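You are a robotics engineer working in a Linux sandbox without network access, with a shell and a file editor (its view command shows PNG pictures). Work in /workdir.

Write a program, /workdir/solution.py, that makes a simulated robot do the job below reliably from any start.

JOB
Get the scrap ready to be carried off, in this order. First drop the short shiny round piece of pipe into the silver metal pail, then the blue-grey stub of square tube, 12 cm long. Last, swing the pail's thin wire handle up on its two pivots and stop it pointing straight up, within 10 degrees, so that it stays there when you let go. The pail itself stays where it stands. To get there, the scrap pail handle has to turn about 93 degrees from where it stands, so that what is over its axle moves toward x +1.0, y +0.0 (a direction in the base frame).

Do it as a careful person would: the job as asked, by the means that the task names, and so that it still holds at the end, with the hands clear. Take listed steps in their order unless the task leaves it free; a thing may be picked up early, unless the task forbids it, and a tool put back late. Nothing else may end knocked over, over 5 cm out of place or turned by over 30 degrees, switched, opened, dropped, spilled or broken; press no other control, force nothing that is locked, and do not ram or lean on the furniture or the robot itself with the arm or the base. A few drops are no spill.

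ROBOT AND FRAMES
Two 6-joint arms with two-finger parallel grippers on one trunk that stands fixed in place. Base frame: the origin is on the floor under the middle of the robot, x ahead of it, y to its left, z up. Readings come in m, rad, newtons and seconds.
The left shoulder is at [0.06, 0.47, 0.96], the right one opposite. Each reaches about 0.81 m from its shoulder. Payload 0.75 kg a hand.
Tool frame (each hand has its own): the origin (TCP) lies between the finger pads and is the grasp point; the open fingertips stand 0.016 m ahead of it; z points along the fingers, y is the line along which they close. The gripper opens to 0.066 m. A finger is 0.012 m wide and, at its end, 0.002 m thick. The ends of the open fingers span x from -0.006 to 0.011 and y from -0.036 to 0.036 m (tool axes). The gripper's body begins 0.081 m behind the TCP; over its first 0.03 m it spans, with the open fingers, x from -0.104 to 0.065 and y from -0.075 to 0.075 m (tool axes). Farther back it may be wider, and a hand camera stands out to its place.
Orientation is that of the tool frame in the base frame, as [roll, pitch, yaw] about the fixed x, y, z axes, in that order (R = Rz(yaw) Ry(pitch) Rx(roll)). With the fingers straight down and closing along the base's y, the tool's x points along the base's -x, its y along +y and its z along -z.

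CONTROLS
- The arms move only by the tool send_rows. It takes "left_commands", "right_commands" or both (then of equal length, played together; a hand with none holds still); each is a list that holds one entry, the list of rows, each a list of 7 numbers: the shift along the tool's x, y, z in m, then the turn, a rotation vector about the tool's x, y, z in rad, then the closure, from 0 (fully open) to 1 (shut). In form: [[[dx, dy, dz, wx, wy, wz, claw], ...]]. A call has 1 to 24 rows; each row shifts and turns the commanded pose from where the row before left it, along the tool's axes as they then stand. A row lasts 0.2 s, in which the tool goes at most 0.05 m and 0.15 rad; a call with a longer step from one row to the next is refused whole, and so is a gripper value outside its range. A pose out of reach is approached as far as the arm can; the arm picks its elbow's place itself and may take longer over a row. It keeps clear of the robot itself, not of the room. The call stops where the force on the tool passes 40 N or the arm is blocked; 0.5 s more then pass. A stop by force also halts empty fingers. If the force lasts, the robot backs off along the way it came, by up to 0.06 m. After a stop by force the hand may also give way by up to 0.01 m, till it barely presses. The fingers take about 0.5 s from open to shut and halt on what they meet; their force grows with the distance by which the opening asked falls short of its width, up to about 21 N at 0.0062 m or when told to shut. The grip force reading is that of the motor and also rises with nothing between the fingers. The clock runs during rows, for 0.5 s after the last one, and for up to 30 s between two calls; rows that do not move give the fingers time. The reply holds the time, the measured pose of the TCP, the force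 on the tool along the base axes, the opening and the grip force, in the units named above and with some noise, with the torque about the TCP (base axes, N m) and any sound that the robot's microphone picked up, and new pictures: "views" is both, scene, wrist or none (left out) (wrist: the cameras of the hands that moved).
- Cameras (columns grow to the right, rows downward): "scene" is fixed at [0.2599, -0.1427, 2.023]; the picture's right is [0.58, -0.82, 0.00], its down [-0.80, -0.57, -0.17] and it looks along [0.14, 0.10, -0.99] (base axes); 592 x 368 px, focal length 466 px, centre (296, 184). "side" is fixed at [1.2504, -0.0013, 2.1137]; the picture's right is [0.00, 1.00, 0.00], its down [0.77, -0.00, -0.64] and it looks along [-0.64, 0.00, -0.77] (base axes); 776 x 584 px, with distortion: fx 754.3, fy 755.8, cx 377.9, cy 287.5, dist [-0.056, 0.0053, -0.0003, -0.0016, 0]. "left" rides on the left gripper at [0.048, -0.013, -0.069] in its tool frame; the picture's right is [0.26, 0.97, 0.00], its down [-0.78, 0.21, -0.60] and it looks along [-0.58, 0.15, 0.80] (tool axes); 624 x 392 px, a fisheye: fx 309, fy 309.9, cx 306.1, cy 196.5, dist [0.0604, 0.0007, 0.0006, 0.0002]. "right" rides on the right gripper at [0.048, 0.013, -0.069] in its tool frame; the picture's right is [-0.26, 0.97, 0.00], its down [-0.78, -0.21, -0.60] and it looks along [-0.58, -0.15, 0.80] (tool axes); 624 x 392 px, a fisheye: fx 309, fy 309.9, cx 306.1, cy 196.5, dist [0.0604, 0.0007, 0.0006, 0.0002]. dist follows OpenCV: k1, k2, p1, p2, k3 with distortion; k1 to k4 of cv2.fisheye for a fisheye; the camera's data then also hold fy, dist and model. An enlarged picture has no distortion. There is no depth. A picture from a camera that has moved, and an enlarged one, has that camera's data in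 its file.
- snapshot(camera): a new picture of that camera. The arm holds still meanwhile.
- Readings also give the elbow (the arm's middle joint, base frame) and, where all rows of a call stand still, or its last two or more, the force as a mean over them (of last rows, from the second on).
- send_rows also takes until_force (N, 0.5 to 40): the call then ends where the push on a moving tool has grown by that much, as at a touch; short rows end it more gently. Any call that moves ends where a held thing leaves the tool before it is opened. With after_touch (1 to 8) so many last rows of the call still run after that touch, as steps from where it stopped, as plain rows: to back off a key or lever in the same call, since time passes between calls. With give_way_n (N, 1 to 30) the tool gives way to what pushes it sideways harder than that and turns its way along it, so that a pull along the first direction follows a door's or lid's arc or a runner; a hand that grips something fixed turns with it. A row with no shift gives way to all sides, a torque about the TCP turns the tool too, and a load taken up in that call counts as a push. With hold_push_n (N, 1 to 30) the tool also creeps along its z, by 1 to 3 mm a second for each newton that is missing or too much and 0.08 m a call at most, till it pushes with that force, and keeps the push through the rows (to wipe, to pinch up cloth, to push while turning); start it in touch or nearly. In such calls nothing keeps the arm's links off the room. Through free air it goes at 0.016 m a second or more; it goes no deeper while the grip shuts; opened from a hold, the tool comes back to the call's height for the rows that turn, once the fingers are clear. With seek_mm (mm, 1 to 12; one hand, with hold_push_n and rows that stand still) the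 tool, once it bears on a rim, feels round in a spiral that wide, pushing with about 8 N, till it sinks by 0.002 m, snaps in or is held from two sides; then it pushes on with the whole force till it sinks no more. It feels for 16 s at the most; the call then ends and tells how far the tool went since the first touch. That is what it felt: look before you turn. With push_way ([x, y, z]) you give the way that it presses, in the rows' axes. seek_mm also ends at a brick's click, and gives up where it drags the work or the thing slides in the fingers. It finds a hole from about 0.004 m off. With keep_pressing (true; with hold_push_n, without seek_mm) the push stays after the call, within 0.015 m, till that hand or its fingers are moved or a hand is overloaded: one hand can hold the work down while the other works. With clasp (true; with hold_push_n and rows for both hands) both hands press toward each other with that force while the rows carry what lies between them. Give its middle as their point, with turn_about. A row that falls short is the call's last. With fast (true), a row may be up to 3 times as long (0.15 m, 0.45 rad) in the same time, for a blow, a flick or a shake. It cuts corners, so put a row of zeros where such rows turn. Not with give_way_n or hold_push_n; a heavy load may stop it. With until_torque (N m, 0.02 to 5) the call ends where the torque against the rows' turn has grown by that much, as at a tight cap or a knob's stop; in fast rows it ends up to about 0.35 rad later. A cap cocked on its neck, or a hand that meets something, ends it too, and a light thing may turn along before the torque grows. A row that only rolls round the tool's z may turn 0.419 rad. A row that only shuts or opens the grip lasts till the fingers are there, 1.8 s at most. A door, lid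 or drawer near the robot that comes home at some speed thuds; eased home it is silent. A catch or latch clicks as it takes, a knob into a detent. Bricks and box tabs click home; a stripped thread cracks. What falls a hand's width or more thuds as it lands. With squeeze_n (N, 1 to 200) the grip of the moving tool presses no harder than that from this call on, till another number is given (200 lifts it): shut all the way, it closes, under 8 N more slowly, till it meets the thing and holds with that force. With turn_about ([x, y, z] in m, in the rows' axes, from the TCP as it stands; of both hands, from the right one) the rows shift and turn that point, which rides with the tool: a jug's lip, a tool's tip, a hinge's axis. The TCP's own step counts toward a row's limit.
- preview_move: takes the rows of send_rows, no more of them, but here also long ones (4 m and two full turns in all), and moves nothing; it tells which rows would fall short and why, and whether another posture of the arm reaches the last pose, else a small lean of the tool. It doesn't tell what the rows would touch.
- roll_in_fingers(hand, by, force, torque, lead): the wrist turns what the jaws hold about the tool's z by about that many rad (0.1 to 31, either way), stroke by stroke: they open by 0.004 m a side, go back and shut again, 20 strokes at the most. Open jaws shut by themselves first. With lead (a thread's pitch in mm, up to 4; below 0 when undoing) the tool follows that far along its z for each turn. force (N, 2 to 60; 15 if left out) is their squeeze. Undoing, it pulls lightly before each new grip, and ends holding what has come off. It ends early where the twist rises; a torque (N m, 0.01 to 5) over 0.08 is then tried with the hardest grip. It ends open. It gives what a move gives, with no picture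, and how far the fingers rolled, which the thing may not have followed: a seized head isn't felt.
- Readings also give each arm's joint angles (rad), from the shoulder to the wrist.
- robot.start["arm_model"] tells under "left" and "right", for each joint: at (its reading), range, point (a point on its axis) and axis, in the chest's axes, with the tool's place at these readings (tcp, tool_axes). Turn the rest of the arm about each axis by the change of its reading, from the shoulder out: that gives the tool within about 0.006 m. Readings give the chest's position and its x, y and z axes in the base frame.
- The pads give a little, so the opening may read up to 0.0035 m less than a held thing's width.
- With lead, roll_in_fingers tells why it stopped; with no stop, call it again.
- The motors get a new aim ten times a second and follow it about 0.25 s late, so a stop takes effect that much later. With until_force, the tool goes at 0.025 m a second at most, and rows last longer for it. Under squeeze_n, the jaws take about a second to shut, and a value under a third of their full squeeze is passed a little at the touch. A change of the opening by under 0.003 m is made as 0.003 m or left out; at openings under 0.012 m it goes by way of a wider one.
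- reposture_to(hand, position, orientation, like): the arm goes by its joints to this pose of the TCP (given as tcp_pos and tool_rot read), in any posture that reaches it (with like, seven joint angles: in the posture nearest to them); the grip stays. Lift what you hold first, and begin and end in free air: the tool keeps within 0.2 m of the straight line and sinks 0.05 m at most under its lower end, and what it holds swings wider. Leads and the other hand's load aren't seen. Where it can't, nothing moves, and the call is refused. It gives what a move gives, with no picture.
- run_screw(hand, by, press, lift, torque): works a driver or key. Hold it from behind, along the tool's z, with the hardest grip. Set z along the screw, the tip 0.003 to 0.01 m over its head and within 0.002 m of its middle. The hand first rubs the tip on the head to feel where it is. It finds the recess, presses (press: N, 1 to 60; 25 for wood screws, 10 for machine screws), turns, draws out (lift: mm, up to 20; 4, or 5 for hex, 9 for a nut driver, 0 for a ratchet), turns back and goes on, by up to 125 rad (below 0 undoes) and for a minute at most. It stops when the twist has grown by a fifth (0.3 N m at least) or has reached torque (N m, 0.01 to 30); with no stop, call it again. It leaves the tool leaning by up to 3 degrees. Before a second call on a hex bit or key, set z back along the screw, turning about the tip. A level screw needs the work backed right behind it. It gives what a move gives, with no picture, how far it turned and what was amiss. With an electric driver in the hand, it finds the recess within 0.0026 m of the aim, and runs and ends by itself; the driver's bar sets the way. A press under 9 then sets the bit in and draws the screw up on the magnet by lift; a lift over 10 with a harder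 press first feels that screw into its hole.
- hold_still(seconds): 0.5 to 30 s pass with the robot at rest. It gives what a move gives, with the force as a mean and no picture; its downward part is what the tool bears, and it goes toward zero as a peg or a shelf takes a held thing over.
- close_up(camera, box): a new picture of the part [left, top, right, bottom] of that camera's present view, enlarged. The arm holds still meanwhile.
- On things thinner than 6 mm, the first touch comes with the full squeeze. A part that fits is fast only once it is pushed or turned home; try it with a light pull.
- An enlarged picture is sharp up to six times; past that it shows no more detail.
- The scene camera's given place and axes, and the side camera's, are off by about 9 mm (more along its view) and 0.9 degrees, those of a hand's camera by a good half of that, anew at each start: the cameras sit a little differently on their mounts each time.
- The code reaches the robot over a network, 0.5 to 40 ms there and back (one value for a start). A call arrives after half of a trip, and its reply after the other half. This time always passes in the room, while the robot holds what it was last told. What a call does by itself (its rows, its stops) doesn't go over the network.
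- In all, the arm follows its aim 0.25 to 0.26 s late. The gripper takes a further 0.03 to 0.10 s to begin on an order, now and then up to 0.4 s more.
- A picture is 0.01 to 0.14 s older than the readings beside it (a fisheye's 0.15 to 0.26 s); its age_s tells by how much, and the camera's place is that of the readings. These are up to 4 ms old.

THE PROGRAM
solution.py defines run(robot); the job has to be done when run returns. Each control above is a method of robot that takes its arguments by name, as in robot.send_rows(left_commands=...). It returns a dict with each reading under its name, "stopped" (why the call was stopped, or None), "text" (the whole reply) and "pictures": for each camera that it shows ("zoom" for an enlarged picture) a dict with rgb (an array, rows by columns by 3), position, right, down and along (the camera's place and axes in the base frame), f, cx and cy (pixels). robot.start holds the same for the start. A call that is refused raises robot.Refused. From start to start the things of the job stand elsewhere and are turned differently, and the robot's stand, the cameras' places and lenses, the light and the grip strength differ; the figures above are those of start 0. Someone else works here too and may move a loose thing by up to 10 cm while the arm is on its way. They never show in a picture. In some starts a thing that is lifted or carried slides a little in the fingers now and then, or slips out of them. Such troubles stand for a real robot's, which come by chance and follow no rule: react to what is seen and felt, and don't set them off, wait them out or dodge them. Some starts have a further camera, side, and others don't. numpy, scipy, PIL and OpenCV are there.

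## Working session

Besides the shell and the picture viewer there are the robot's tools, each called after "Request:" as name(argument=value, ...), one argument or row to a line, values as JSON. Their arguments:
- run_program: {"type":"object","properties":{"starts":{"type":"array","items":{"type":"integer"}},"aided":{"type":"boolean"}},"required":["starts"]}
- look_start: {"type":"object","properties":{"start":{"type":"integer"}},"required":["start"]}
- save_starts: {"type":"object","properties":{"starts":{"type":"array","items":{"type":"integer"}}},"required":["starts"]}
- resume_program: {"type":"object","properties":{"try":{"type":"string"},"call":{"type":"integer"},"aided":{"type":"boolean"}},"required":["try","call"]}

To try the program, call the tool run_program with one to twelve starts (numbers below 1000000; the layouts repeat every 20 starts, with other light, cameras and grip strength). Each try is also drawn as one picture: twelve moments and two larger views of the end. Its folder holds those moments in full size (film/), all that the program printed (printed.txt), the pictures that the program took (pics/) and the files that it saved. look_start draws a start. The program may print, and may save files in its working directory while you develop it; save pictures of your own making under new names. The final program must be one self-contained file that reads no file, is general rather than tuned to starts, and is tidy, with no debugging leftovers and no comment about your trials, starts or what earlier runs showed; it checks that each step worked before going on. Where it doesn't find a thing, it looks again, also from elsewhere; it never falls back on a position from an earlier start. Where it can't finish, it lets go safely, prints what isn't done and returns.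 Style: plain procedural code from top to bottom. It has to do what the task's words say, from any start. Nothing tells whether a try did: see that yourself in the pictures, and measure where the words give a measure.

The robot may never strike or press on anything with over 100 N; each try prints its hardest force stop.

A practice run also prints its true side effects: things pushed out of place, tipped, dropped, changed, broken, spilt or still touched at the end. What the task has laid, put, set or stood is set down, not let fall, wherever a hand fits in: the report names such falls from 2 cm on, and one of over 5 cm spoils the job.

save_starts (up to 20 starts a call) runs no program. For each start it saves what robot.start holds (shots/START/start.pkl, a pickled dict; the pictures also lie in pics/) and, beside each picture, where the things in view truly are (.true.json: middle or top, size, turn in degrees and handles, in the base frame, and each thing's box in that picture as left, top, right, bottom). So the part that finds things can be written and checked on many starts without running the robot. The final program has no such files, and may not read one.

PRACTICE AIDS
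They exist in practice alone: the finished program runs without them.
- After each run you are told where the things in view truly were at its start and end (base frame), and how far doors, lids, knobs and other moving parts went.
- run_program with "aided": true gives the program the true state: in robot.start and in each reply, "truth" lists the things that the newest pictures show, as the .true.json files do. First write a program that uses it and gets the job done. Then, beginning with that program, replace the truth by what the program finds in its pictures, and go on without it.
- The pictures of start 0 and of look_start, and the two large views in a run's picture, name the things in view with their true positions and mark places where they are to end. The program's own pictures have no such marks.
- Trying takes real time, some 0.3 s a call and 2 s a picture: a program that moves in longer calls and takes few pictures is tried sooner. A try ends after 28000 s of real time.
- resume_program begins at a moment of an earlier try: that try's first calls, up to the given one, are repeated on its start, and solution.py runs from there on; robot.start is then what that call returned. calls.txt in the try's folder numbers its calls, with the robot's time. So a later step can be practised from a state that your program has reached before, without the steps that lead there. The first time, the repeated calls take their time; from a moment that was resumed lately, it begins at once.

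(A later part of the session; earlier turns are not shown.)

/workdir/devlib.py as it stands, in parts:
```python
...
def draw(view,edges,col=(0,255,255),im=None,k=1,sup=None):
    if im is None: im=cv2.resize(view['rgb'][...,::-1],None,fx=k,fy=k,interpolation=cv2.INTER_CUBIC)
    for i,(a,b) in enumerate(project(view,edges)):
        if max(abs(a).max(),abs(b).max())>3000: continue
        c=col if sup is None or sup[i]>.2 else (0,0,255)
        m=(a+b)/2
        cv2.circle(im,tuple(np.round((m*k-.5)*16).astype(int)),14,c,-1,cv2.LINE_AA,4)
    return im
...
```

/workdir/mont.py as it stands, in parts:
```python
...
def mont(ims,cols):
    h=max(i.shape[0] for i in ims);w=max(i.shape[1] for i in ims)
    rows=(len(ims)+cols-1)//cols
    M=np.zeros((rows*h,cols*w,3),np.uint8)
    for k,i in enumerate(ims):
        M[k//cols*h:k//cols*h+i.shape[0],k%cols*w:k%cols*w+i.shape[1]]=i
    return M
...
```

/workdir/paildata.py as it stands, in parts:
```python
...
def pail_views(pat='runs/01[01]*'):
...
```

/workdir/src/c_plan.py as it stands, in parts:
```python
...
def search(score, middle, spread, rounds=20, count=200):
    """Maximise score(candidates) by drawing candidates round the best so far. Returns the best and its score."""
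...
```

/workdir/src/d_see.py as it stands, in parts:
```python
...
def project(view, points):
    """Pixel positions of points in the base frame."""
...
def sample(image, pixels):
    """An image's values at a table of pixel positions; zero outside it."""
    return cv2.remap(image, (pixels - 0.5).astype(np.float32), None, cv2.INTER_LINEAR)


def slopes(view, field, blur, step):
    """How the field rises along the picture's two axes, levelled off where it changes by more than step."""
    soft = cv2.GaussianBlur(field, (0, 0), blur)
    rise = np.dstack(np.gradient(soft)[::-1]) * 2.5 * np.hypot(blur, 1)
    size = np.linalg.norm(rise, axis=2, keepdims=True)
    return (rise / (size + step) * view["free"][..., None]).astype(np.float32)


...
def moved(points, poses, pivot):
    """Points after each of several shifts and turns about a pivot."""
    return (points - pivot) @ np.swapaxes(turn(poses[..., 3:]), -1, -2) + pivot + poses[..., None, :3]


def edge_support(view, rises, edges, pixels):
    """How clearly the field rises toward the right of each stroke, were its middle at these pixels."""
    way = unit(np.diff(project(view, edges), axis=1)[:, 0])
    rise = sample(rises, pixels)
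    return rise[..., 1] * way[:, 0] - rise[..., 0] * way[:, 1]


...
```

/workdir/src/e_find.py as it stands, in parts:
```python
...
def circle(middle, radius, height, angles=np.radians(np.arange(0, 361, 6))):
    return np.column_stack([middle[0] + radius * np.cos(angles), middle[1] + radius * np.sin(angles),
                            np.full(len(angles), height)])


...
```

```bash
cd /workdir && cat src/d_see.py src/e_find.py src/dev.py
```

```text
# ---------------------------------------------------------------- pictures

# The outline of an open finger as the hand's camera sees it, in the tool frame.
FINGER_OUTLINE = np.array([[0.0151, 0.0494, -0.021], [0.0075, 0.0334, 0.0166],
                           [-0.0026, 0.033, 0.0157], [-0.021, 0.038, -0.036]])
MIRROR = np.array([1, -1, 1])


def view_of(picture):
    """A picture with its camera, its brightness and blueness, and where nothing known stands in the way."""
    rgb = picture["rgb"].astype(np.float32)
    return dict(picture, axes=np.column_stack([picture["right"], picture["down"], picture["along"]]),
                light=np.log(rgb.mean(2) + 15), blue=(rgb[..., 2] - rgb[..., 0]) / (rgb[..., 2] + rgb[..., 0] + 20),
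                free=np.ones(rgb.shape[:2], np.float32))


def project(view, points):
    """Pixel positions of points in the base frame."""
    x, y, z = np.moveaxis((points - view["position"]) @ view["axes"], -1, 0)
    if view.get("model") == "fisheye":
        off = np.hypot(x, y) + 1e-9
        angle = np.arctan2(off, z)
        scale = angle * np.polyval([*view["dist"][::-1], 1], angle**2) / off
        x, y = x * scale, y * scale
    else:
        x, y = x / np.maximum(z, 1e-3), y / np.maximum(z, 1e-3)
        if view.get("dist") is not None:
            k1, k2, p1, p2, k3 = view["dist"]
            off = np.minimum(x * x + y * y, 2.0)
            scale = np.polyval([k3, k2, k1, 1], off)
            x, y = (x * scale + 2 * p1 * x * y + p2 * (off + 2 * x * x),
                    y * scale + 2 * p2 * x * y + p1 * (off + 2 * y * y))
    return np.stack([view["cx"] + view["f"] * x, view["cy"] + view.get("fy", view["f"]) * y], -1)


def sample(image, pixels):
    """An image's values at a table of pixel positions; zero outside it."""
    return cv2.remap(image, (pixels - 0.5).astype(np.float32), None, cv2.INTER_LINEAR)


def slopes(view, field, blur, step):
    """How the field rises along the picture's two axes, levelled off where it changes by more than step."""
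    soft = cv2.GaussianBlur(field, (0, 0), blur)
    rise = np.dstack(np.gradient(soft)[::-1]) * 2.5 * np.hypot(blur, 1)
    size = np.linalg.norm(rise, axis=2, keepdims=True)
    return (rise / (size + step) * view["free"][..., None]).astype(np.float32)


def strokes(corners, spacing):
    """Short strokes (start, end) along a line through these corners."""
    points = [np.linspace(a, b, int(np.linalg.norm(b - a) / spacing) + 2) for a, b in zip(corners, corners[1:])]
    return np.vstack([np.stack([line[:-1], line[1:]], 1) for line in points])


def moved(points, poses, pivot):
    """Points after each of several shifts and turns about a pivot."""
    return (points - pivot) @ np.swapaxes(turn(poses[..., 3:]), -1, -2) + pivot + poses[..., None, :3]


def edge_support(view, rises, edges, pixels):
    """How clearly the field rises toward the right of each stroke, were its middle at these pixels."""
    way = unit(np.diff(project(view, edges), axis=1)[:, 0])
    rise = sample(rises, pixels)
    return rise[..., 1] * way[:, 0] - rise[..., 0] * way[:, 1]


def fit_edges(view, field, step, edges, pivot, spread, blurs):
    """The shift and turn about a pivot that lay strokes on the picture's edges, and each stroke's support."""
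    spread = np.array(spread, float)
    middles = edges.mean(1)
    pose = np.zeros(6)
    for index, blur in enumerate(blurs):
        rises = slopes(view, field, blur, step)
        now = moved(edges.reshape(-1, 3), pose, pivot).reshape(edges.shape)

        def support(poses):
            return edge_support(view, rises, now, project(view, moved(middles, poses, pivot)))

        def score(poses):
            return support(poses * spread).mean(1) - 0.002 * np.sum(poses**2, 1)

        pose = spread * search(score, pose / np.maximum(spread, 1e-9), np.full(6, 0.25 if index else 1.0))[0]
    return pose, support(pose[None])[0]


def block_out(view, pixels):
    """Mark what lies within these pixels as not to be used."""
    hull = cv2.convexHull(np.clip(pixels, -3000, 3000).astype(np.int32).reshape(-1, 2))
    cv2.fillConvexPoly(view["free"], hull, 0.0)
    cv2.polylines(view["free"], [hull], True, 0.0, 9)


def measure_mount(job, hand):
    """Find from the open fingers' outline where the hand's camera truly sits, in the tool frame."""
    view = view_of(job["reading"]["pictures"][hand])
    point, axes = tool_now(job, hand)
    view.update(position=(view["position"] - point) @ axes, axes=axes.T @ view["axes"])
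    edges = np.vstack([strokes(FINGER_OUTLINE, 0.003), strokes((FINGER_OUTLINE * MIRROR)[::-1], 0.003)])
    pose, support = fit_edges(view, view["light"], 0.3, edges, view["position"], [0.006] * 3 + [0.008] * 3, (8, 3, 1))
    if support.mean() > 0.45:
        back = turn(-pose[3:])
        job[hand]["mount"] = view["position"] - back @ pose[:3], back @ view["axes"]


def hand_view(job, hand):
    """The newest picture of a hand's camera, with its open fingers blocked out."""
    if "mount" not in job[hand]:
        measure_mount(job, hand)
    view = view_of(job["reading"]["pictures"][hand])
    point, axes = tool_now(job, hand)
    if "mount" in job[hand]:
        view.update(position=point + axes @ job[hand]["mount"][0], axes=axes @ job[hand]["mount"][1])
    height, width = view["free"].shape
    for outline, side in ((FINGER_OUTLINE, width), (FINGER_OUTLINE * MIRROR, 0)):
        pixels = project(view, point + outline @ axes.T)
        block_out(view, np.vstack([pixels, [side, pixels[0, 1]], [side, height], [pixels[3, 0], height]]))
    return view


# ---------------------------------------------------------------- finding the things

RAG_TINT = 0.33


def circle(middle, radius, height, angles=np.radians(np.arange(0, 361, 6))):
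    return np.column_stack([middle[0] + radius * np.cos(angles), middle[1] + radius * np.sin(angles),
                            np.full(len(angles), height)])


def outline(view, corners, spacing):
    """Strokes round the picture of a convex body, with the body on their right."""
    local = (corners - view["position"]) @ view["axes"]
    order = ConvexHull(local[:, :2] / np.maximum(local[:, 2:], 0.01)).vertices
    return strokes(corners[np.append(order, order[0])], spacing)


def piece_corners(piece, place):
    angles = np.radians(np.arange(0, 360, 18) if piece["round"] else np.arange(45, 360, 90))
    radius = piece["width"] / 2 * (1 if piece["round"] else np.sqrt(2))
    corners = [[end * piece["length"] / 2, radius * np.cos(angle), radius * np.sin(angle)]
               for end in (-1, 1) for angle in angles]
    return place[:3] + np.array(corners) @ about(2, place[3]).T


def bench_grid(view, middle, reach, height, cell):
    """A level grid of points round a middle, and their pixels."""
    steps = np.arange(-reach, reach + cell / 2, cell)
    points = np.stack(np.broadcast_arrays(middle[0] + steps[:, None], middle[1] + steps, height), -1)
    return points, project(view, points)


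def likely_places(view, metal, piece, middle, reach, cell=0.004):
    """Places where a patch of the piece's size looks like metal and its surroundings don't, best first."""
    points, pixels = bench_grid(view, middle, reach + piece["length"], BENCH + piece["width"] / 2, cell)
    free = sample(view["free"], pixels)
    level = free * sample(metal, pixels) + 0.35 * (1 - free)
    steps = np.arange(-22, 23) * cell
    headings = np.radians(np.arange(0, 180, 10))
    marks = []
    for heading in headings:
        along = steps[:, None] * np.cos(heading) + steps * np.sin(heading)
        across = steps * np.cos(heading) - steps[:, None] * np.sin(heading)
        length, width = piece["length"] / 2, piece["width"] / 2
        parts = [(np.abs(along) < length - 0.002) & (np.abs(across) < width - 0.003)]
        for side in (-1, 1):
            parts += [(np.abs(along) < length) & (np.abs(side * across - width - 0.014) < 0.008),
                      (np.abs(across) < width) & (np.abs(side * along - length - 0.014) < 0.008)]
        inside, *around = (cv2.filter2D(level, -1, part / part.sum()) for part in parts)
        marks.append(inside - 0.5 * np.mean(around, 0) - 0.5 * np.max(around, 0))
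    allowed = (np.linalg.norm(points[..., :2] - middle[:2], axis=-1) < reach) & (points[..., 0] > DECK_FRONT)
    allowed &= np.min([np.linalg.norm(points - shoulder, axis=-1) for shoulder in SHOULDER.values()], 0) < 0.72
    best = np.max(marks, 0) * allowed
    peaks = np.argwhere((best > 0.15) & (best == cv2.dilate(best, np.ones((13, 13)))))
    peaks = sorted(map(tuple, peaks), key=lambda peak: -best[peak])[:5]
    return [np.append(points[peak], headings[np.argmax([mark[peak] for mark in marks])]) for peak in peaks]


def fit_piece(view, metal, piece, place, close):
    """Lay the piece's outline on the picture. Returns how well its sides and ends show, and its place."""
    spread = [0.008, 0.008, 0.012, 0.05, 0.05, 0.1] if close else [0.006, 0.006, 0, 0, 0, 0.1]
    for blurs in ((5, 2.5), (2.5, 1.2)) if close else ((1.5, 0.8),):
        edges = outline(view, piece_corners(piece, place), 0.004)
        pose, support = fit_edges(view, metal, 0.4, edges, place[:3], spread, blurs)
        along, across, _ = ((edges.mean(1) - place[:3]) @ about(2, place[3])).T
        seen = sample(view["free"], project(view, moved(edges.mean(1), pose[None], place[:3])))[0] > 0.9
        place = place + pose[[0, 1, 2, 5]]
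    at_end = np.abs(along) > piece["length"] / 2 - 0.001
    sides = [at_end & (along > 0), at_end & (along < 0), ~at_end & (across > 0), ~at_end & (across < 0)]
    marks = [support[side & seen].mean() for side in sides if (side & seen).sum() > 0.4 * side.sum()]
    if len(marks) < 3:
        return 0.0, place
    return (np.mean(marks) + min(marks)) / 2 * (1 if len(marks) == 4 else 0.8), place


def find_piece(view, piece, middle, reach, close):
    """Pairs of a mark and a place (x, y, z, heading) where the piece may lie, within reach of a middle."""
    pixels = bench_grid(view, middle, max(reach, 0.15), BENCH, 0.01)[1]
    free = sample(view["free"], pixels) > 0.9
    if free.sum() < 50:
        return []
    blue = cv2.GaussianBlur(view["blue"], (0, 0), 0.7)
    bench = free & (sample(blue, pixels) < np.percentile(sample(blue, pixels)[free], 40))
    tint = blue - np.median(sample(blue, pixels)[bench]) - 0.01
    metal = np.interp(tint, [0, piece["tint"], piece["tint"] + 0.05, RAG_TINT], [0, 1, 1, 0])
    metal = np.maximum(metal, np.interp(view["rgb"][..., 2], [225, 250], [0, 1])).astype(np.float32)
    lit = np.interp(view["light"] - np.median(sample(view["light"], pixels)[bench]), [-0.9, -0.5], [0, 1])
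    return [fit_piece(view, metal, piece, place, close)
            for place in likely_places(view, (metal * lit).astype(np.float32), piece, middle, reach)]


def find_pail(view):
    """Where the pail's axis stands, from its rim, or None."""
    rim = circle([0, 0], PAIL_MOUTH - 0.005, PAIL_TOP - 0.002)[:-1]
    spokes = unit(rim * [1, 1, 0])
    light = cv2.GaussianBlur(view["light"], (0, 0), 0.8)

    def score(middles):
        points = rim + np.pad(middles, ((0, 0), (0, 1)))[:, None]
        inside, on, outside = (project(view, points + out * spokes) for out in (-0.014, 0, 0.025))
        bright = np.clip(sample(light, on) - sample(light, inside), -0.4, 0.4) / 0.4
        grey = np.clip(sample(view["blue"], inside) - sample(view["blue"], outside), -0.08, 0.08) / 0.08
        return np.mean(bright + grey, 1) / 2

    grid = np.stack(np.meshgrid(np.arange(0.25, 0.85, 0.006), np.arange(-0.45, 0.45, 0.006)), -1).reshape(-1, 2)
    middle, mark = search(score, grid[np.argmax(score(grid))], [0.004, 0.004], rounds=6)
    DEBUG[:] = [mark]
    return middle if mark > 0.35 else None


def hide_pail(view, pail):
    block_out(view, project(view, np.vstack([circle(pail, PAIL_MOUTH - 0.006, PAIL_TOP), circle(pail, PAIL_FOOT - 0.01, BENCH)])))


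DEBUG = []
import pickle
np.set_printoptions(precision=4,suppress=True,linewidth=200)
LOG=[]
def keep(tag,r,**k): LOG.append((tag,dict(r,**k)))
def save(): pickle.dump(LOG,open('log.pkl','wb'))
def tr(r): return {t['name']:t for t in r.get('truth',[])}
def rep(job,h,q,tag=''):
    r=job['reading']; T=tr(r); p=T.get('scrap pail',{}); k=T.get('scrap pail handle',{})
    P=arm_at(h,q)[0]
    print(tag,'t',r['time'],'goal',P,'err',((tool_now(job,h)[0]-P)*1000).round(1),'dq',((joints_now(job,h)-q)*1000).round(0),'way',job[h]['way'].astype(int),'w',r[h+'_grip_width'],'|',p.get('centre'),p.get('yaw'),p.get('tilt'),k.get('now'),k.get('handles'),r['stopped'] or '')
def jmove(job,h,q,**k):
    q0=joints_now(job,h); n=int(abs(q-q0).max()/.08)+1
    return follow(job,h,q0+(q-q0)*np.arange(1,n+1)[:,None]/n,**k)
```

```bash
cd /workdir && cat devlib.py data.py paildata.py e7.py; ls *.py
```

```text
import os
exec(''.join(open('src/'+f).read() for f in sorted(os.listdir('src')) if f[1]=='_' and f[0]<'z')+open('src/dev.py').read())
from data import *; from mont import mont
import time
def draw(view,edges,col=(0,255,255),im=None,k=1,sup=None):
    if im is None: im=cv2.resize(view['rgb'][...,::-1],None,fx=k,fy=k,interpolation=cv2.INTER_CUBIC)
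    for i,(a,b) in enumerate(project(view,edges)):
        if max(abs(a).max(),abs(b).max())>3000: continue
        c=col if sup is None or sup[i]>.2 else (0,0,255)
        m=(a+b)/2
        cv2.circle(im,tuple(np.round((m*k-.5)*16).astype(int)),14,c,-1,cv2.LINE_AA,4)
    return im
def pose_of(r,h): return np.array(r[h+'_tcp_pos']),Rotation.from_euler('xyz',r[h+'_tool_rot']).as_matrix()
import pickle,glob,re
def logs(pat='runs/01*'):
    for d in sorted(glob.glob(pat),key=lambda d:(d[:8],int(d.split('start')[1]))):
        try: yield d,pickle.load(open(d+'/log.pkl','rb'))
        except FileNotFoundError: pass
def start(s): return pickle.load(open(f'shots/{s}/start.pkl','rb'))
from devlib import *
def pail_views(pat='runs/01[01]*'):
    out=[]
    for d,L in logs(pat):
        if d.endswith('010_start0'): continue
        job=new_job(type('R',(),{'start':L[0][1]}))
        for h in SHOULDER: hand_view(job,h)
        known=tr(L[0][1])
        for t,r in L[1:]:
            known.update(tr(r))
            if t[:4]=='pail':
                job['reading']=r; v=hand_view(job,r['hand'])
                out.append(dict(run=d,tag=t,hand=r['hand'],view=v,pail=np.array(known['scrap pail']['centre'][:2]),tool=pose_of(r,r['hand'])))
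    return out
def snap(job,tag,h=None):
    r=job['reading']; keep(tag,r,hand=h)
    if r['stopped']: print(tag,r['stopped'])
def go(job,h,mk,**k):
    for _ in range(3):
        s=follow(job,h,mk(),**k)
        if not s: return
        print('STOP',s[:70],joints_now(job,h).round(2),job['reading'][h+'_wrist_force'])
        if 'left the tool' in s: return s
def run(robot):
    job=new_job(robot); keep('start',robot.start)
    T=tr(robot.start); job['pail']=np.array(T['scrap pail']['centre'][:2])
    known=dict(T)
    for piece,n in((PIPE,'pipe offcut'),(STUB,'marked tube stub')):
      for attempt in range(3):
        def where():
            known.update(tr(job['reading'])); t=known[n]
            return np.r_[t['centre'],np.radians(t['yaw'])]
        place=where()
        h,w=choose_grasp(job,piece,place,['left','right'])
        p,A=grasp_pose(piece,place,*w)
        go(job,h,lambda:route(job,h,joints_for(h,p+.1*A@BACK_OFF,A)),rest=1,views='both')
        snap(job,n[:4]+' look',h)
        for d in(.1,.05):
            new=where()
            if np.abs(new-place).max()>.003:
                print('MOVED',n,d,place,new); place=new
                h,w=choose_grasp(job,piece,place,[h]); p,A=grasp_pose(piece,place,*w)
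                go(job,h,lambda:route(job,h,joints_for(h,p+.1*A@BACK_OFF,A)),rest=1,views='both'); snap(job,n[:4]+' look',h)
            go(job,h,lambda:straight(job,h,p+.05*A@BACK_OFF,A),rest=1,views='wrist')
            if d==.1: snap(job,n[:4]+' near',h)
        go(job,h,lambda:straight(job,h,p,A,.01),step=.012,rest=1,views='wrist')
        snap(job,n[:4]+' at',h)
        set_jaws(job,h,0,rest=5,views='wrist'); snap(job,n[:4]+' shut',h); print(n[:4],'w',job['reading'][h+'_grip_width'],job['reading'][h+'_grasp_force'],(where()-place).round(3))
        s=go(job,h,lambda:straight(job,h,p+.06*UP,A))
        load=load_balls(piece,w[0]); rel=choose_release(job,h,load)
        s=s or go(job,h,lambda:np.vstack([route(job,h,rel[0],load),rel[1:]]),rest=1,views='wrist')
        if not s: snap(job,n[:4]+' over',h)
        print(' w',job['reading'][h+'_grip_width'],'F',job['reading'][h+'_wrist_force'],job['reading']['time'])
        s=s or job['reading'][h+'_grip_width']<.01
        set_jaws(job,h,OPENING,rest=5); print(' ',[l for l in job['reading']['text'].split('\n') if 'heard' in l])
        home=joints_for(h,np.array([.3,SHOULDER[h][1],1.16]),tool_axes([0,0,-1],np.array([0,1.,0])))
        go(job,h,lambda:route(job,h,home),views='both',rest=1); snap(job,n[:4]+' after',h)
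        if not s: break
        print('  after slip',where())
        if np.linalg.norm(where()[:2]-job['pail'])<.11: break
    known.update(tr(job['reading'])); print('pail',known['scrap pail']['centre'],T['scrap pail']['centre'])
    job['pail']=np.array(known['scrap pail']['centre'][:2])
    c=np.r_[job['pail'],1.04]
    h='right' if c[1]<=0 else 'left'; s=1 if h=='right' else -1
    R=tool_axes([1,0,0],np.array([0,0,-s*1.]))
    q=joints_for(h,c+[-.146-.10,0,.018],R)
    go(job,h,lambda:route(job,h,q),rest=1,views='wrist'); snap(job,'pail 100',h)
    for d in(.065,.04):
        go(job,h,lambda:straight(job,h,c+[-.146-d,0,.018],R),rest=1,views='wrist'); snap(job,'pail %d'%(d*1000),h)
    save()
cal_finger.py
cal_finger2.py
data.py
devlib.py
e1.py
e2.py
e3.py
e4.py
e5.py
e6.py
e7.py
lib0.py
mont.py
paildata.py
pv.py
show.py
solution.py
summ.py
t_col.py
t_plan.py
t_scene.py
t_vis.py
t_wrist.py
```

```bash
cd /workdir && cat mont.py && cat e5.py && cat > t_p0.py <<'E'
from paildata import *
V=pail_views()
pickle.dump(V,open('pv.pkl','wb'))
print(len(V),[(v['run'][5:],v['tag'],v['hand']) for v in V][:9])
sel=[v for v in V if v['run'].endswith(('start0','start1'))]
ims=[v['view']['rgb'][...,::-1] for v in sel]
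im=np.vstack([np.hstack(ims[i:i+3]) for i in range(0,len(ims),3)])
cv2.imwrite('v/m0.png',im)
E
python t_p0.py
```

```text
import pickle,sys,cv2,numpy as np
def mont(ims,cols):
    h=max(i.shape[0] for i in ims);w=max(i.shape[1] for i in ims)
    rows=(len(ims)+cols-1)//cols
    M=np.zeros((rows*h,cols*w,3),np.uint8)
    for k,i in enumerate(ims):
        M[k//cols*h:k//cols*h+i.shape[0],k%cols*w:k%cols*w+i.shape[1]]=i
    return M
if __name__=='__main__':
    cam=sys.argv[1];out=sys.argv[2]
    ims=[]
    for s in sys.argv[3:]:
        st=pickle.load(open(f'shots/{s}/start.pkl','rb'))
        if cam in st['pictures']:
            im=st['pictures'][cam]['rgb'][...,::-1].copy();cv2.putText(im,s,(5,20),0,0.7,(0,255,255),2);ims.append(im)
    cv2.imwrite(out,mont(ims,3))
def run(robot):
    job=new_job(robot); keep('start',robot.start)
    T=tr(robot.start); c=np.array(T['scrap pail handle']['pivot'])
    h='right' if c[1]<=0 else 'left'; s=1 if h=='right' else -1
    def U(pitch): return tool_axes(np.array([np.cos(pitch),0,-np.sin(pitch)]),np.array([0,0,-s*1.]))
    def at(a,d,pitch,dz):
        R=U(pitch); return joints_for(h,c+[-.146*np.sin(a),0,.146*np.cos(a)+dz]+(d-.016)*R[:,2],R)
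    P0=np.radians(20)
    q=at(np.radians(93),-.08,P0,.04); jmove(job,h,q); rep(job,h,q)
    set_jaws(job,h,.024)
    q=at(np.radians(93),-.02,P0,.008); jmove(job,h,q,views='wrist',rest=1); rep(job,h,q,'pre'); keep('pre',job['reading'])
    q=at(np.radians(93),DEPTH,P0,.008); follow(job,h,straight(job,h,*arm_at(h,q)[:2],piece=.006),views='wrist',rest=1); rep(job,h,q,'in'); keep('in',job['reading'])
    for a in (88,84,81,78,75,70,60,50,40):
        pitch=P0*np.interp(a,[40,93],[0,1])
        q=at(np.radians(a),np.interp(a,[60,75],[.018,DEPTH]),pitch,.008+.010)
        follow(job,h,straight(job,h,*arm_at(h,q)[:2],piece=.006),views='wrist',rest=1); rep(job,h,q,str(a)); keep(str(a),job['reading'])
    job[h]['claw']=1.
    q=at(np.radians(40),.018,0,.008)
    follow(job,h,[q],rest=3,squeeze_n=5,views='wrist'); rep(job,h,q,'shut'); keep('shut',job['reading'])
    for a in (25,10,0):
        q=at(np.radians(a),.018,0,.005)
        follow(job,h,straight(job,h,*arm_at(h,q)[:2],piece=.008),views='wrist',rest=1); rep(job,h,q,str(a)); keep(str(a),job['reading'])
    set_jaws(job,h,.066,views='wrist'); rep(job,h,q,'open'); keep('open',job['reading'])
    for d in (0,-.02,-.06):
        q=at(0,d,0,.005)
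        follow(job,h,straight(job,h,*arm_at(h,q)[:2],piece=.008),views='both' if d<-.05 else 'wrist',rest=1); rep(job,h,q,str(d)); keep(str(d),job['reading'])
    r=robot.hold_still(seconds=10)
    save()
45 [('010_start1', 'pail 100', 'right'), ('010_start1', 'pail 65', 'right'), ('010_start1', 'pail 40', 'right'), ('010_start3', 'pail 100', 'left'), ('010_start3', 'pail 65', 'left'), ('010_start3', 'pail 40', 'left'), ('010_start4', 'pail 100', 'right'), ('010_start4', 'pail 65', 'right'), ('010_start4', 'pail 40', 'right')]
```

View /workdir/v/m0.png

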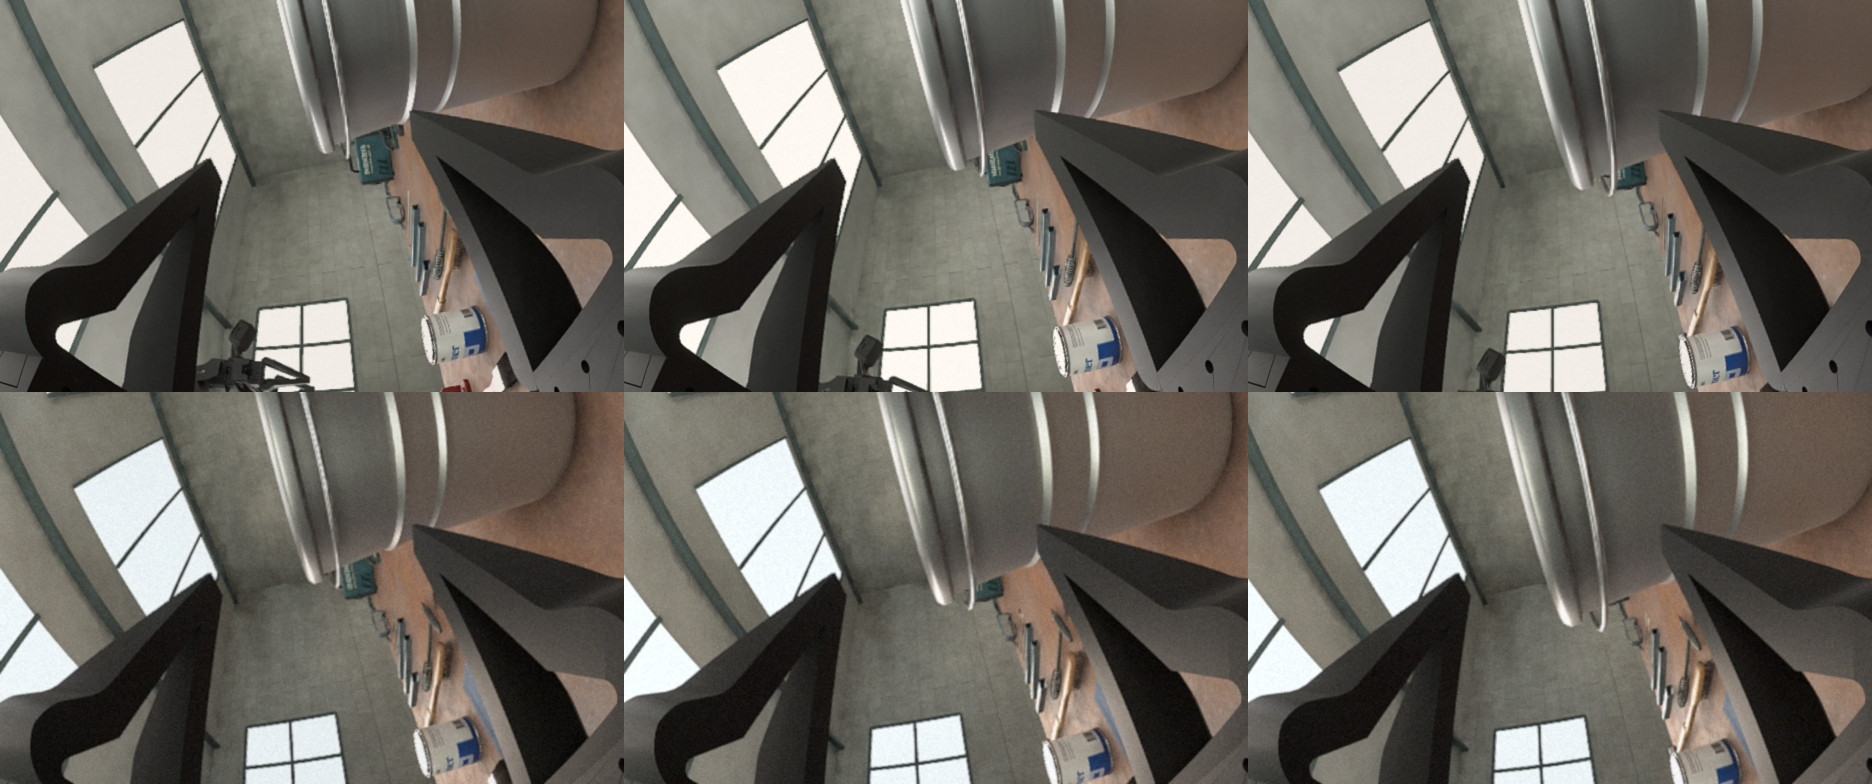

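```bash
cd /workdir && cat > t_p1.py <<'E'
from devlib import *
V=pickle.load(open('pv.pkl','rb'))
ims=[]
for i in (2,5,11,14):
    v=V[i]; im=v['view']['rgb'][...,::-1]
    x0=230 if v['hand']=='right' else 70
    im=cv2.resize(im[:260,x0:x0+320],None,fx=3,fy=3,interpolation=cv2.INTER_CUBIC)
    cv2.putText(im,v['run'][5:]+v['hand'],(5,20),0,.7,(0,255,255),2); ims.append(im)
cv2.imwrite('v/m0.png',mont(ims,2))
E
python t_p1.py
```

```text
(no output)
```

View /workdir/v/m0.png

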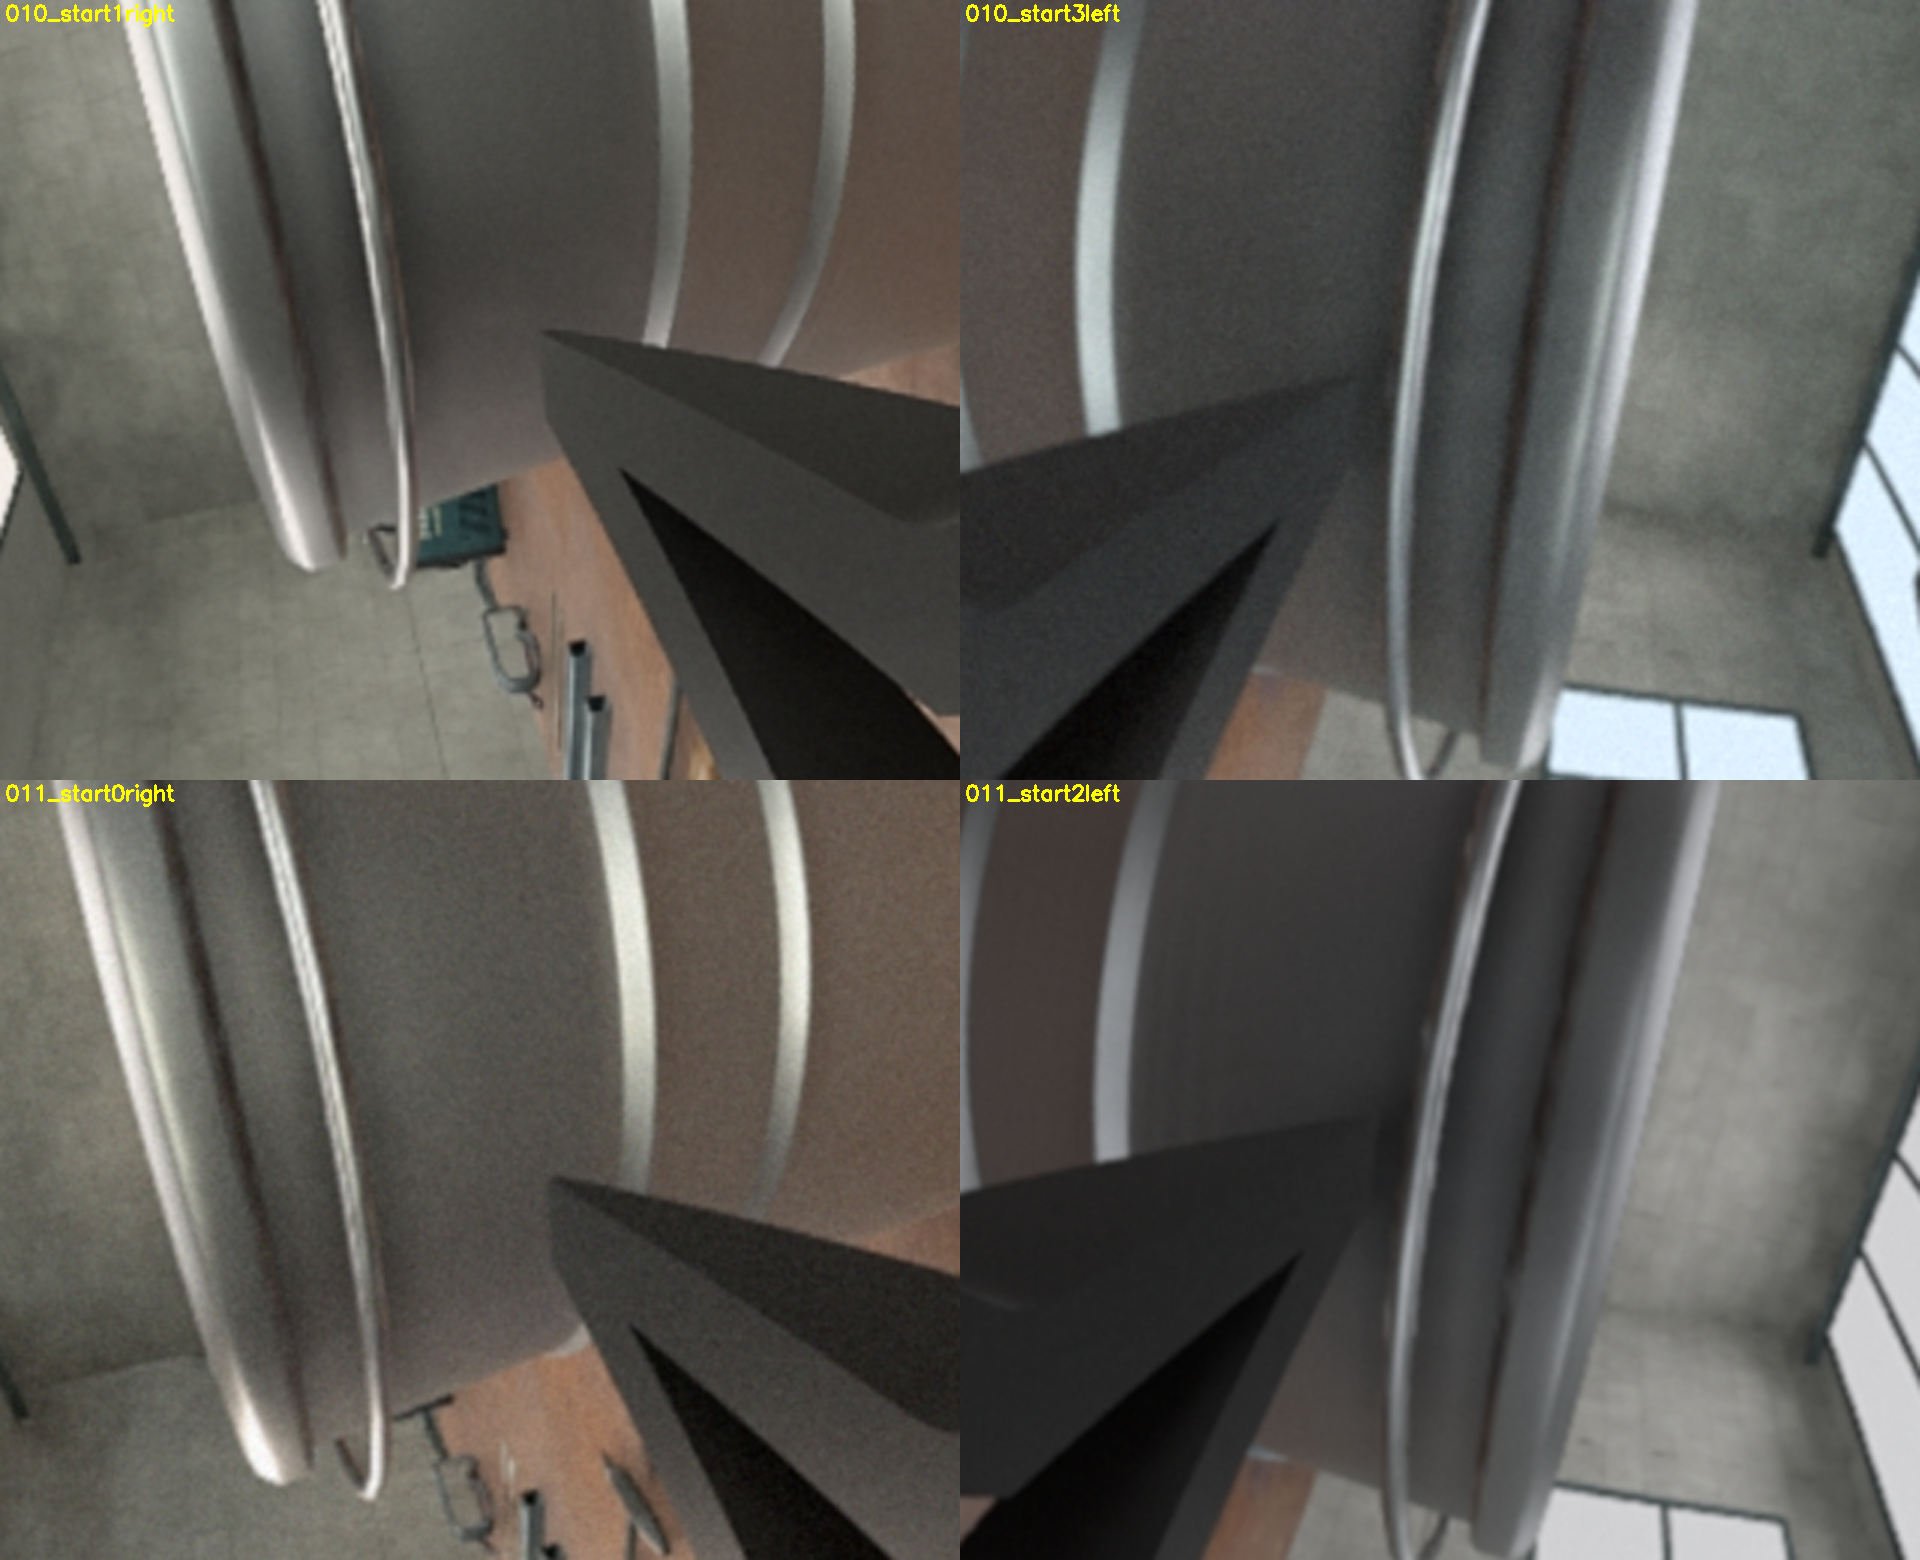

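```bash
cd /workdir && cat > t_p2.py <<'E'
from devlib import *
V=pickle.load(open('pv.pkl','rb'))
# (radius,height,rises downward?)
RINGS=np.array([[.133,1.060,1],[.146,1.0345,1],[.146,1.0310,-1],[.1235,.9825,1],[.126,.9775,-1],[.119,.9495,1],[.1215,.9445,-1]])
def pail_edges(view,pail,rings=RINGS):
    away=view['position'][:2]-pail[:2]
    out=[];ids=[]
    for i,(r,z,s) in enumerate(rings):
        half=np.arccos(r/np.linalg.norm(away))-.05
        a=np.arctan2(away[1],away[0])+s*np.linspace(-half,half,41)
        c=circle(pail,r,z,a)
        if r>.14: c[:,2]+=(.146+(c[:,0]-pail[0]))*np.sin(np.radians(3))
        out.append(np.stack([c[:-1],c[1:]],1)); ids+=[i]*40
    return np.vstack(out),np.array(ids)
def fit(view,pail,count=1500):
    edges,ids=pail_edges(view,pail)
    pivot=np.r_[pail+[-.14,0],1.01]
    spread=np.array([.015,.015,.015,.05,.05,0.])
    mid=edges.mean(1); pose=np.zeros(6)
    for k,blur in enumerate((3,1.5,.8)):
        rises=slopes(view,view['light'],blur,.3)
        now=moved(edges.reshape(-1,3),pose,pivot).reshape(edges.shape)
        sup=lambda P:edge_support(view,rises,now,project(view,moved(mid,P,pivot)))
        sc=lambda P:sup(P*spread).mean(1)-.002*np.sum(P**2,1)
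        p,m=search(sc,pose/np.maximum(spread,1e-9),np.full(6,.25 if k else 1.),rounds=25,count=count if k==0 else 300)
        pose=p*spread
    return pose,pivot,edges,ids,sup(pose[None])[0]
if __name__=='__main__':
    ims=[];res=[]
    for v in V:
        t=time.time()
        pose,pivot,edges,ids,s=fit(v['view'],v['pail'])
        now=moved(edges.reshape(-1,3),pose,pivot).reshape(edges.shape)
        seen=sample(v['view']['free'],project(v['view'],now.mean(1))[None])[0]>.9
        print(v['run'][5:],v['tag'],v['hand'],(pose[:3]*1000).round(1),np.degrees(pose[3:]).round(1),'sup %.2f'%s[seen].mean(),seen.sum(),np.array([s[seen&(ids==i)].mean() for i in range(7)]).round(2),'%.1fs'%(time.time()-t))
        res.append((pose,pivot))
        ims.append(draw(v['view'],now,sup=s))
    pickle.dump(res,open('pfit.pkl','wb'))
    cv2.imwrite('v/m0.png',mont(ims[:15],3))
E
python t_p2.py
```

```text
010_start1 pail 100 right [ 10.2 -29.4   4.3] [1.3 0.7 0. ] sup 0.60 117 [0.51 0.64 0.62 0.62 0.68 0.54 0.63] 0.8s
010_start1 pail 65 right [ 11.3 -25.6   4.1] [1.5 0.7 0. ] sup 0.57 106 [0.56 0.61 0.62 0.55 0.62 0.46 0.52] 0.8s
010_start1 pail 40 right [ 11.8 -24.7   3.9] [ 1.4  0.7 -0. ] sup 0.50 99 [0.55 0.52 0.52 0.49 0.56 0.38 0.46] 0.8s
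010_start3 pail 100 left [-11.5 -14.6  -8. ] [-1.7  2.5  0. ] sup 0.54 127 [0.33 0.6  0.57 0.6  0.65 0.6  0.62] 0.8s
010_start3 pail 65 left [-10.5 -16.4  -6.7] [-2.   2.8  0. ] sup 0.54 121 [0.29 0.61 0.58 0.62 0.66 0.61 0.65] 0.8s
010_start3 pail 40 left [-10.  -16.   -5.9] [-1.7  3.   0. ] sup 0.50 116 [0.17 0.59 0.58 0.6  0.64 0.59 0.62] 0.8s
010_start4 pail 100 right [  0.7 -10.4  -7. ] [2.1 2.6 0. ] sup 0.59 108 [0.58 0.67 0.63 0.54 0.61 0.46 0.56] 0.8s
010_start4 pail 65 right [ 1.4 -6.6 -5.9] [2.4 2.6 0. ] sup 0.59 102 [0.6  0.65 0.63 0.51 0.6  0.43 0.53] 0.8s
010_start4 pail 40 right [ 1.8 -6.1 -5. ] [ 2.6  2.5 -0. ] sup 0.58 99 [0.61 0.64 0.62 0.51 0.61 0.4  0.51] 0.8s
011_start0 pail 100 right [ 8.1 -3.8 16.9] [ 2.1 -3.3 -0. ] sup 0.61 147 [0.59 0.65 0.65 0.59 0.63 0.52 0.58] 0.8s
011_start0 pail 65 right [ 8.7 -1.8 14.2] [ 2.  -3.4 -0. ] sup 0.60 127 [0.62 0.64 0.6  0.58 0.61 0.49 0.58] 0.8s
011_start0 pail 40 right [ 8.8 -0.2 12.3] [ 2.1 -3.4  0. ] sup 0.60 118 [0.61 0.62 0.59 0.58 0.68 0.52 0.62] 0.8s
011_start2 pail 100 left [ -7.1 -10.5  -4.2] [-0.1  3.2 -0. ] sup 0.44 120 [0.05 0.59 0.55 0.56 0.59 0.52 0.49] 0.8s
011_start2 pail 65 left [-4.8 -7.3 -3.9] [ 0.5  3.  -0. ] sup 0.44 113 [0.09 0.61 0.56 0.52 0.56 0.44 0.43] 0.8s
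011_start2 pail 40 left [-5.7 -8.4 -3.9] [ 0.5  2.8 -0. ] sup 0.41 109 [0.08 0.53 0.56 0.52 0.56 0.43 0.42] 0.8s
011_start5 pail 100 left [-0.7 -5.7  7.5] [ 1.8 -0.7 -0. ] sup 0.61 126 [0.57 0.59 0.6  0.59 0.69 0.63 0.66] 0.8s
011_start5 pail 65 left [-0.6 -2.3  6.8] [ 2. -1.  0.] sup 0.61 119 [0.54 0.59 0.58 0.63 0.71 0.64 0.69] 0.7s
011_start5 pail 40 left [-0.3 -2.1  6.3] [ 2. -1. -0.] sup 0.58 116 [0.49 0.56 0.55 0.65 0.72 0.64 0.69] 0.7s
011_start6 pail 100 right [-12.7  29.5   2.3] [ 6.1  1.3 -0. ] sup 0.59 134 [0.41 0.67 0.6  0.58 0.68 0.62 0.67] 0.7s
011_start6 pail 65 right [-12.1  26.7   2.1] [ 6.1  1.2 -0. ] sup 0.59 127 [0.43 0.65 0.58 0.63 0.69 0.61 0.66] 0.7s
011_start6 pail 40 right [-11.4  26.    2.3] [6.1 1.2 0. ] sup 0.57 124 [0.42 0.62 0.57 0.62 0.66 0.58 0.64] 0.7s
011_start7 pail 100 right [-10.2  23.3   1.9] [ 0.1 -0.2 -0. ] sup 0.57 124 [0.43 0.6  0.6  0.58 0.67 0.61 0.64] 0.7s
011_start7 pail 65 right [-9.  19.6  1.5] [-0.2 -0.5 -0. ] sup 0.57 119 [0.45 0.59 0.55 0.61 0.68 0.6  0.66] 0.7s
011_start7 pail 40 right [-9.7 20.2  1.1] [-0.2 -0.5 -0. ] sup 0.53 116 [0.43 0.48 0.51 0.62 0.69 0.6  0.67] 0.7s
011_start8 pail 100 right [ 6.5 -6.  22.6] [-1.8 -4.1  0. ] sup 0.60 128 [0.56 0.58 0.64 0.58 0.64 0.57 0.65] 0.7s
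011_start8 pail 65 right [ 6.6 -5.9 20. ] [-2.1 -4.4 -0. ] sup 0.56 116 [0.57 0.46 0.6  0.57 0.62 0.51 0.61] 0.8s
011_start8 pail 40 right [ 6.3 -5.4 17.8] [-2.1 -4.5 -0. ] sup 0.54 103 [0.59 0.43 0.56 0.57 0.58 0.51 0.56] 0.7s
011_start9 pail 100 left [ 2.1 -3.9 10.5] [-0.3 -1.3  0. ] sup 0.52 123 [0.21 0.57 0.57 0.54 0.62 0.66 0.7 ] 0.7s
011_start9 pail 65 left [2.3 0.6 9.4] [ 0.1 -1.7  0. ] sup 0.53 108 [0.22 0.54 0.6  0.64 0.7  0.63 0.68] 0.7s
011_start9 pail 40 left [ 2. -2.  8.] [ 0.3 -2.  -0. ] sup 0.49 104 [0.18 0.53 0.52 0.64 0.71 0.63 0.7 ] 0.7s
011_start10 pail 100 right [ -2.7 -10.2 -13.4] [-1.   3.8  0. ] sup 0.60 111 [0.55 0.69 0.65 0.57 0.62 0.49 0.57] 0.7s
011_start10 pail 65 right [ -2.   -8.2 -11.4] [-0.7  3.1  0. ] sup 0.58 104 [0.58 0.69 0.63 0.5  0.55 0.43 0.5 ] 0.7s
011_start10 pail 40 right [ -1.8  -5.4 -10.3] [-0.3  3.4  0. ] sup 0.56 100 [0.59 0.63 0.61 0.51 0.58 0.4  0.45] 0.8s
011_start11 pail 100 right [ -1.  -11.4  -8.9] [0.1 2.9 0. ] sup 0.59 104 [0.57 0.66 0.63 0.57 0.63 0.48 0.55] 0.8s
011_start11 pail 65 right [-0.5 -9.8 -7.4] [0.2 2.8 0. ] sup 0.60 100 [0.59 0.65 0.61 0.59 0.66 0.5  0.58] 0.8s
011_start11 pail 40 right [-0.2 -8.6 -6.2] [0.5 2.7 0. ] sup 0.61 94 [0.61 0.64 0.58 0.62 0.68 0.56 0.62] 0.7s
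011_start12 pail 100 right [-4.3 14.   6.2] [ 1.5 -1.  -0. ] sup 0.64 127 [0.64 0.65 0.64 0.64 0.68 0.55 0.65] 0.8s
011_start12 pail 65 right [-3.3 13.4  5. ] [ 1.4 -1.2 -0. ] sup 0.61 118 [0.64 0.61 0.6  0.59 0.61 0.53 0.64] 0.8s
011_start12 pail 40 right [-3.8 13.9  4.3] [ 1.5 -1.3 -0. ] sup 0.57 109 [0.66 0.57 0.54 0.44 0.6  0.53 0.56] 0.8s
011_start13 pail 100 right [  3.5 -31.5 -13.8] [-0.8  3.4 -0. ] sup 0.62 125 [0.6  0.66 0.63 0.62 0.68 0.52 0.59] 0.8s
011_start13 pail 65 right [  4.6 -26.9 -12.6] [ 0.   3.3 -0. ] sup 0.57 118 [0.66 0.62 0.59 0.57 0.64 0.45 0.45] 0.8s
011_start13 pail 40 right [  5.  -25.6 -11.1] [-0.   3.3  0. ] sup 0.55 108 [0.66 0.58 0.58 0.5  0.57 0.4  0.45] 0.8s
011_start14 pail 100 left [ 5.2 16.5  2.1] [-1.6  0.4  0. ] sup 0.54 133 [0.48 0.59 0.6  0.51 0.56 0.49 0.52] 0.8s
011_start14 pail 65 left [ 6.4 13.9  1.8] [-1.6  0.3 -0. ] sup 0.56 116 [0.44 0.59 0.58 0.61 0.66 0.49 0.59] 0.8s
011_start14 pail 40 left [7.5 9.7 1.3] [-2.1  0.6  0. ] sup 0.55 112 [0.38 0.6  0.59 0.59 0.67 0.52 0.56] 0.8s
```

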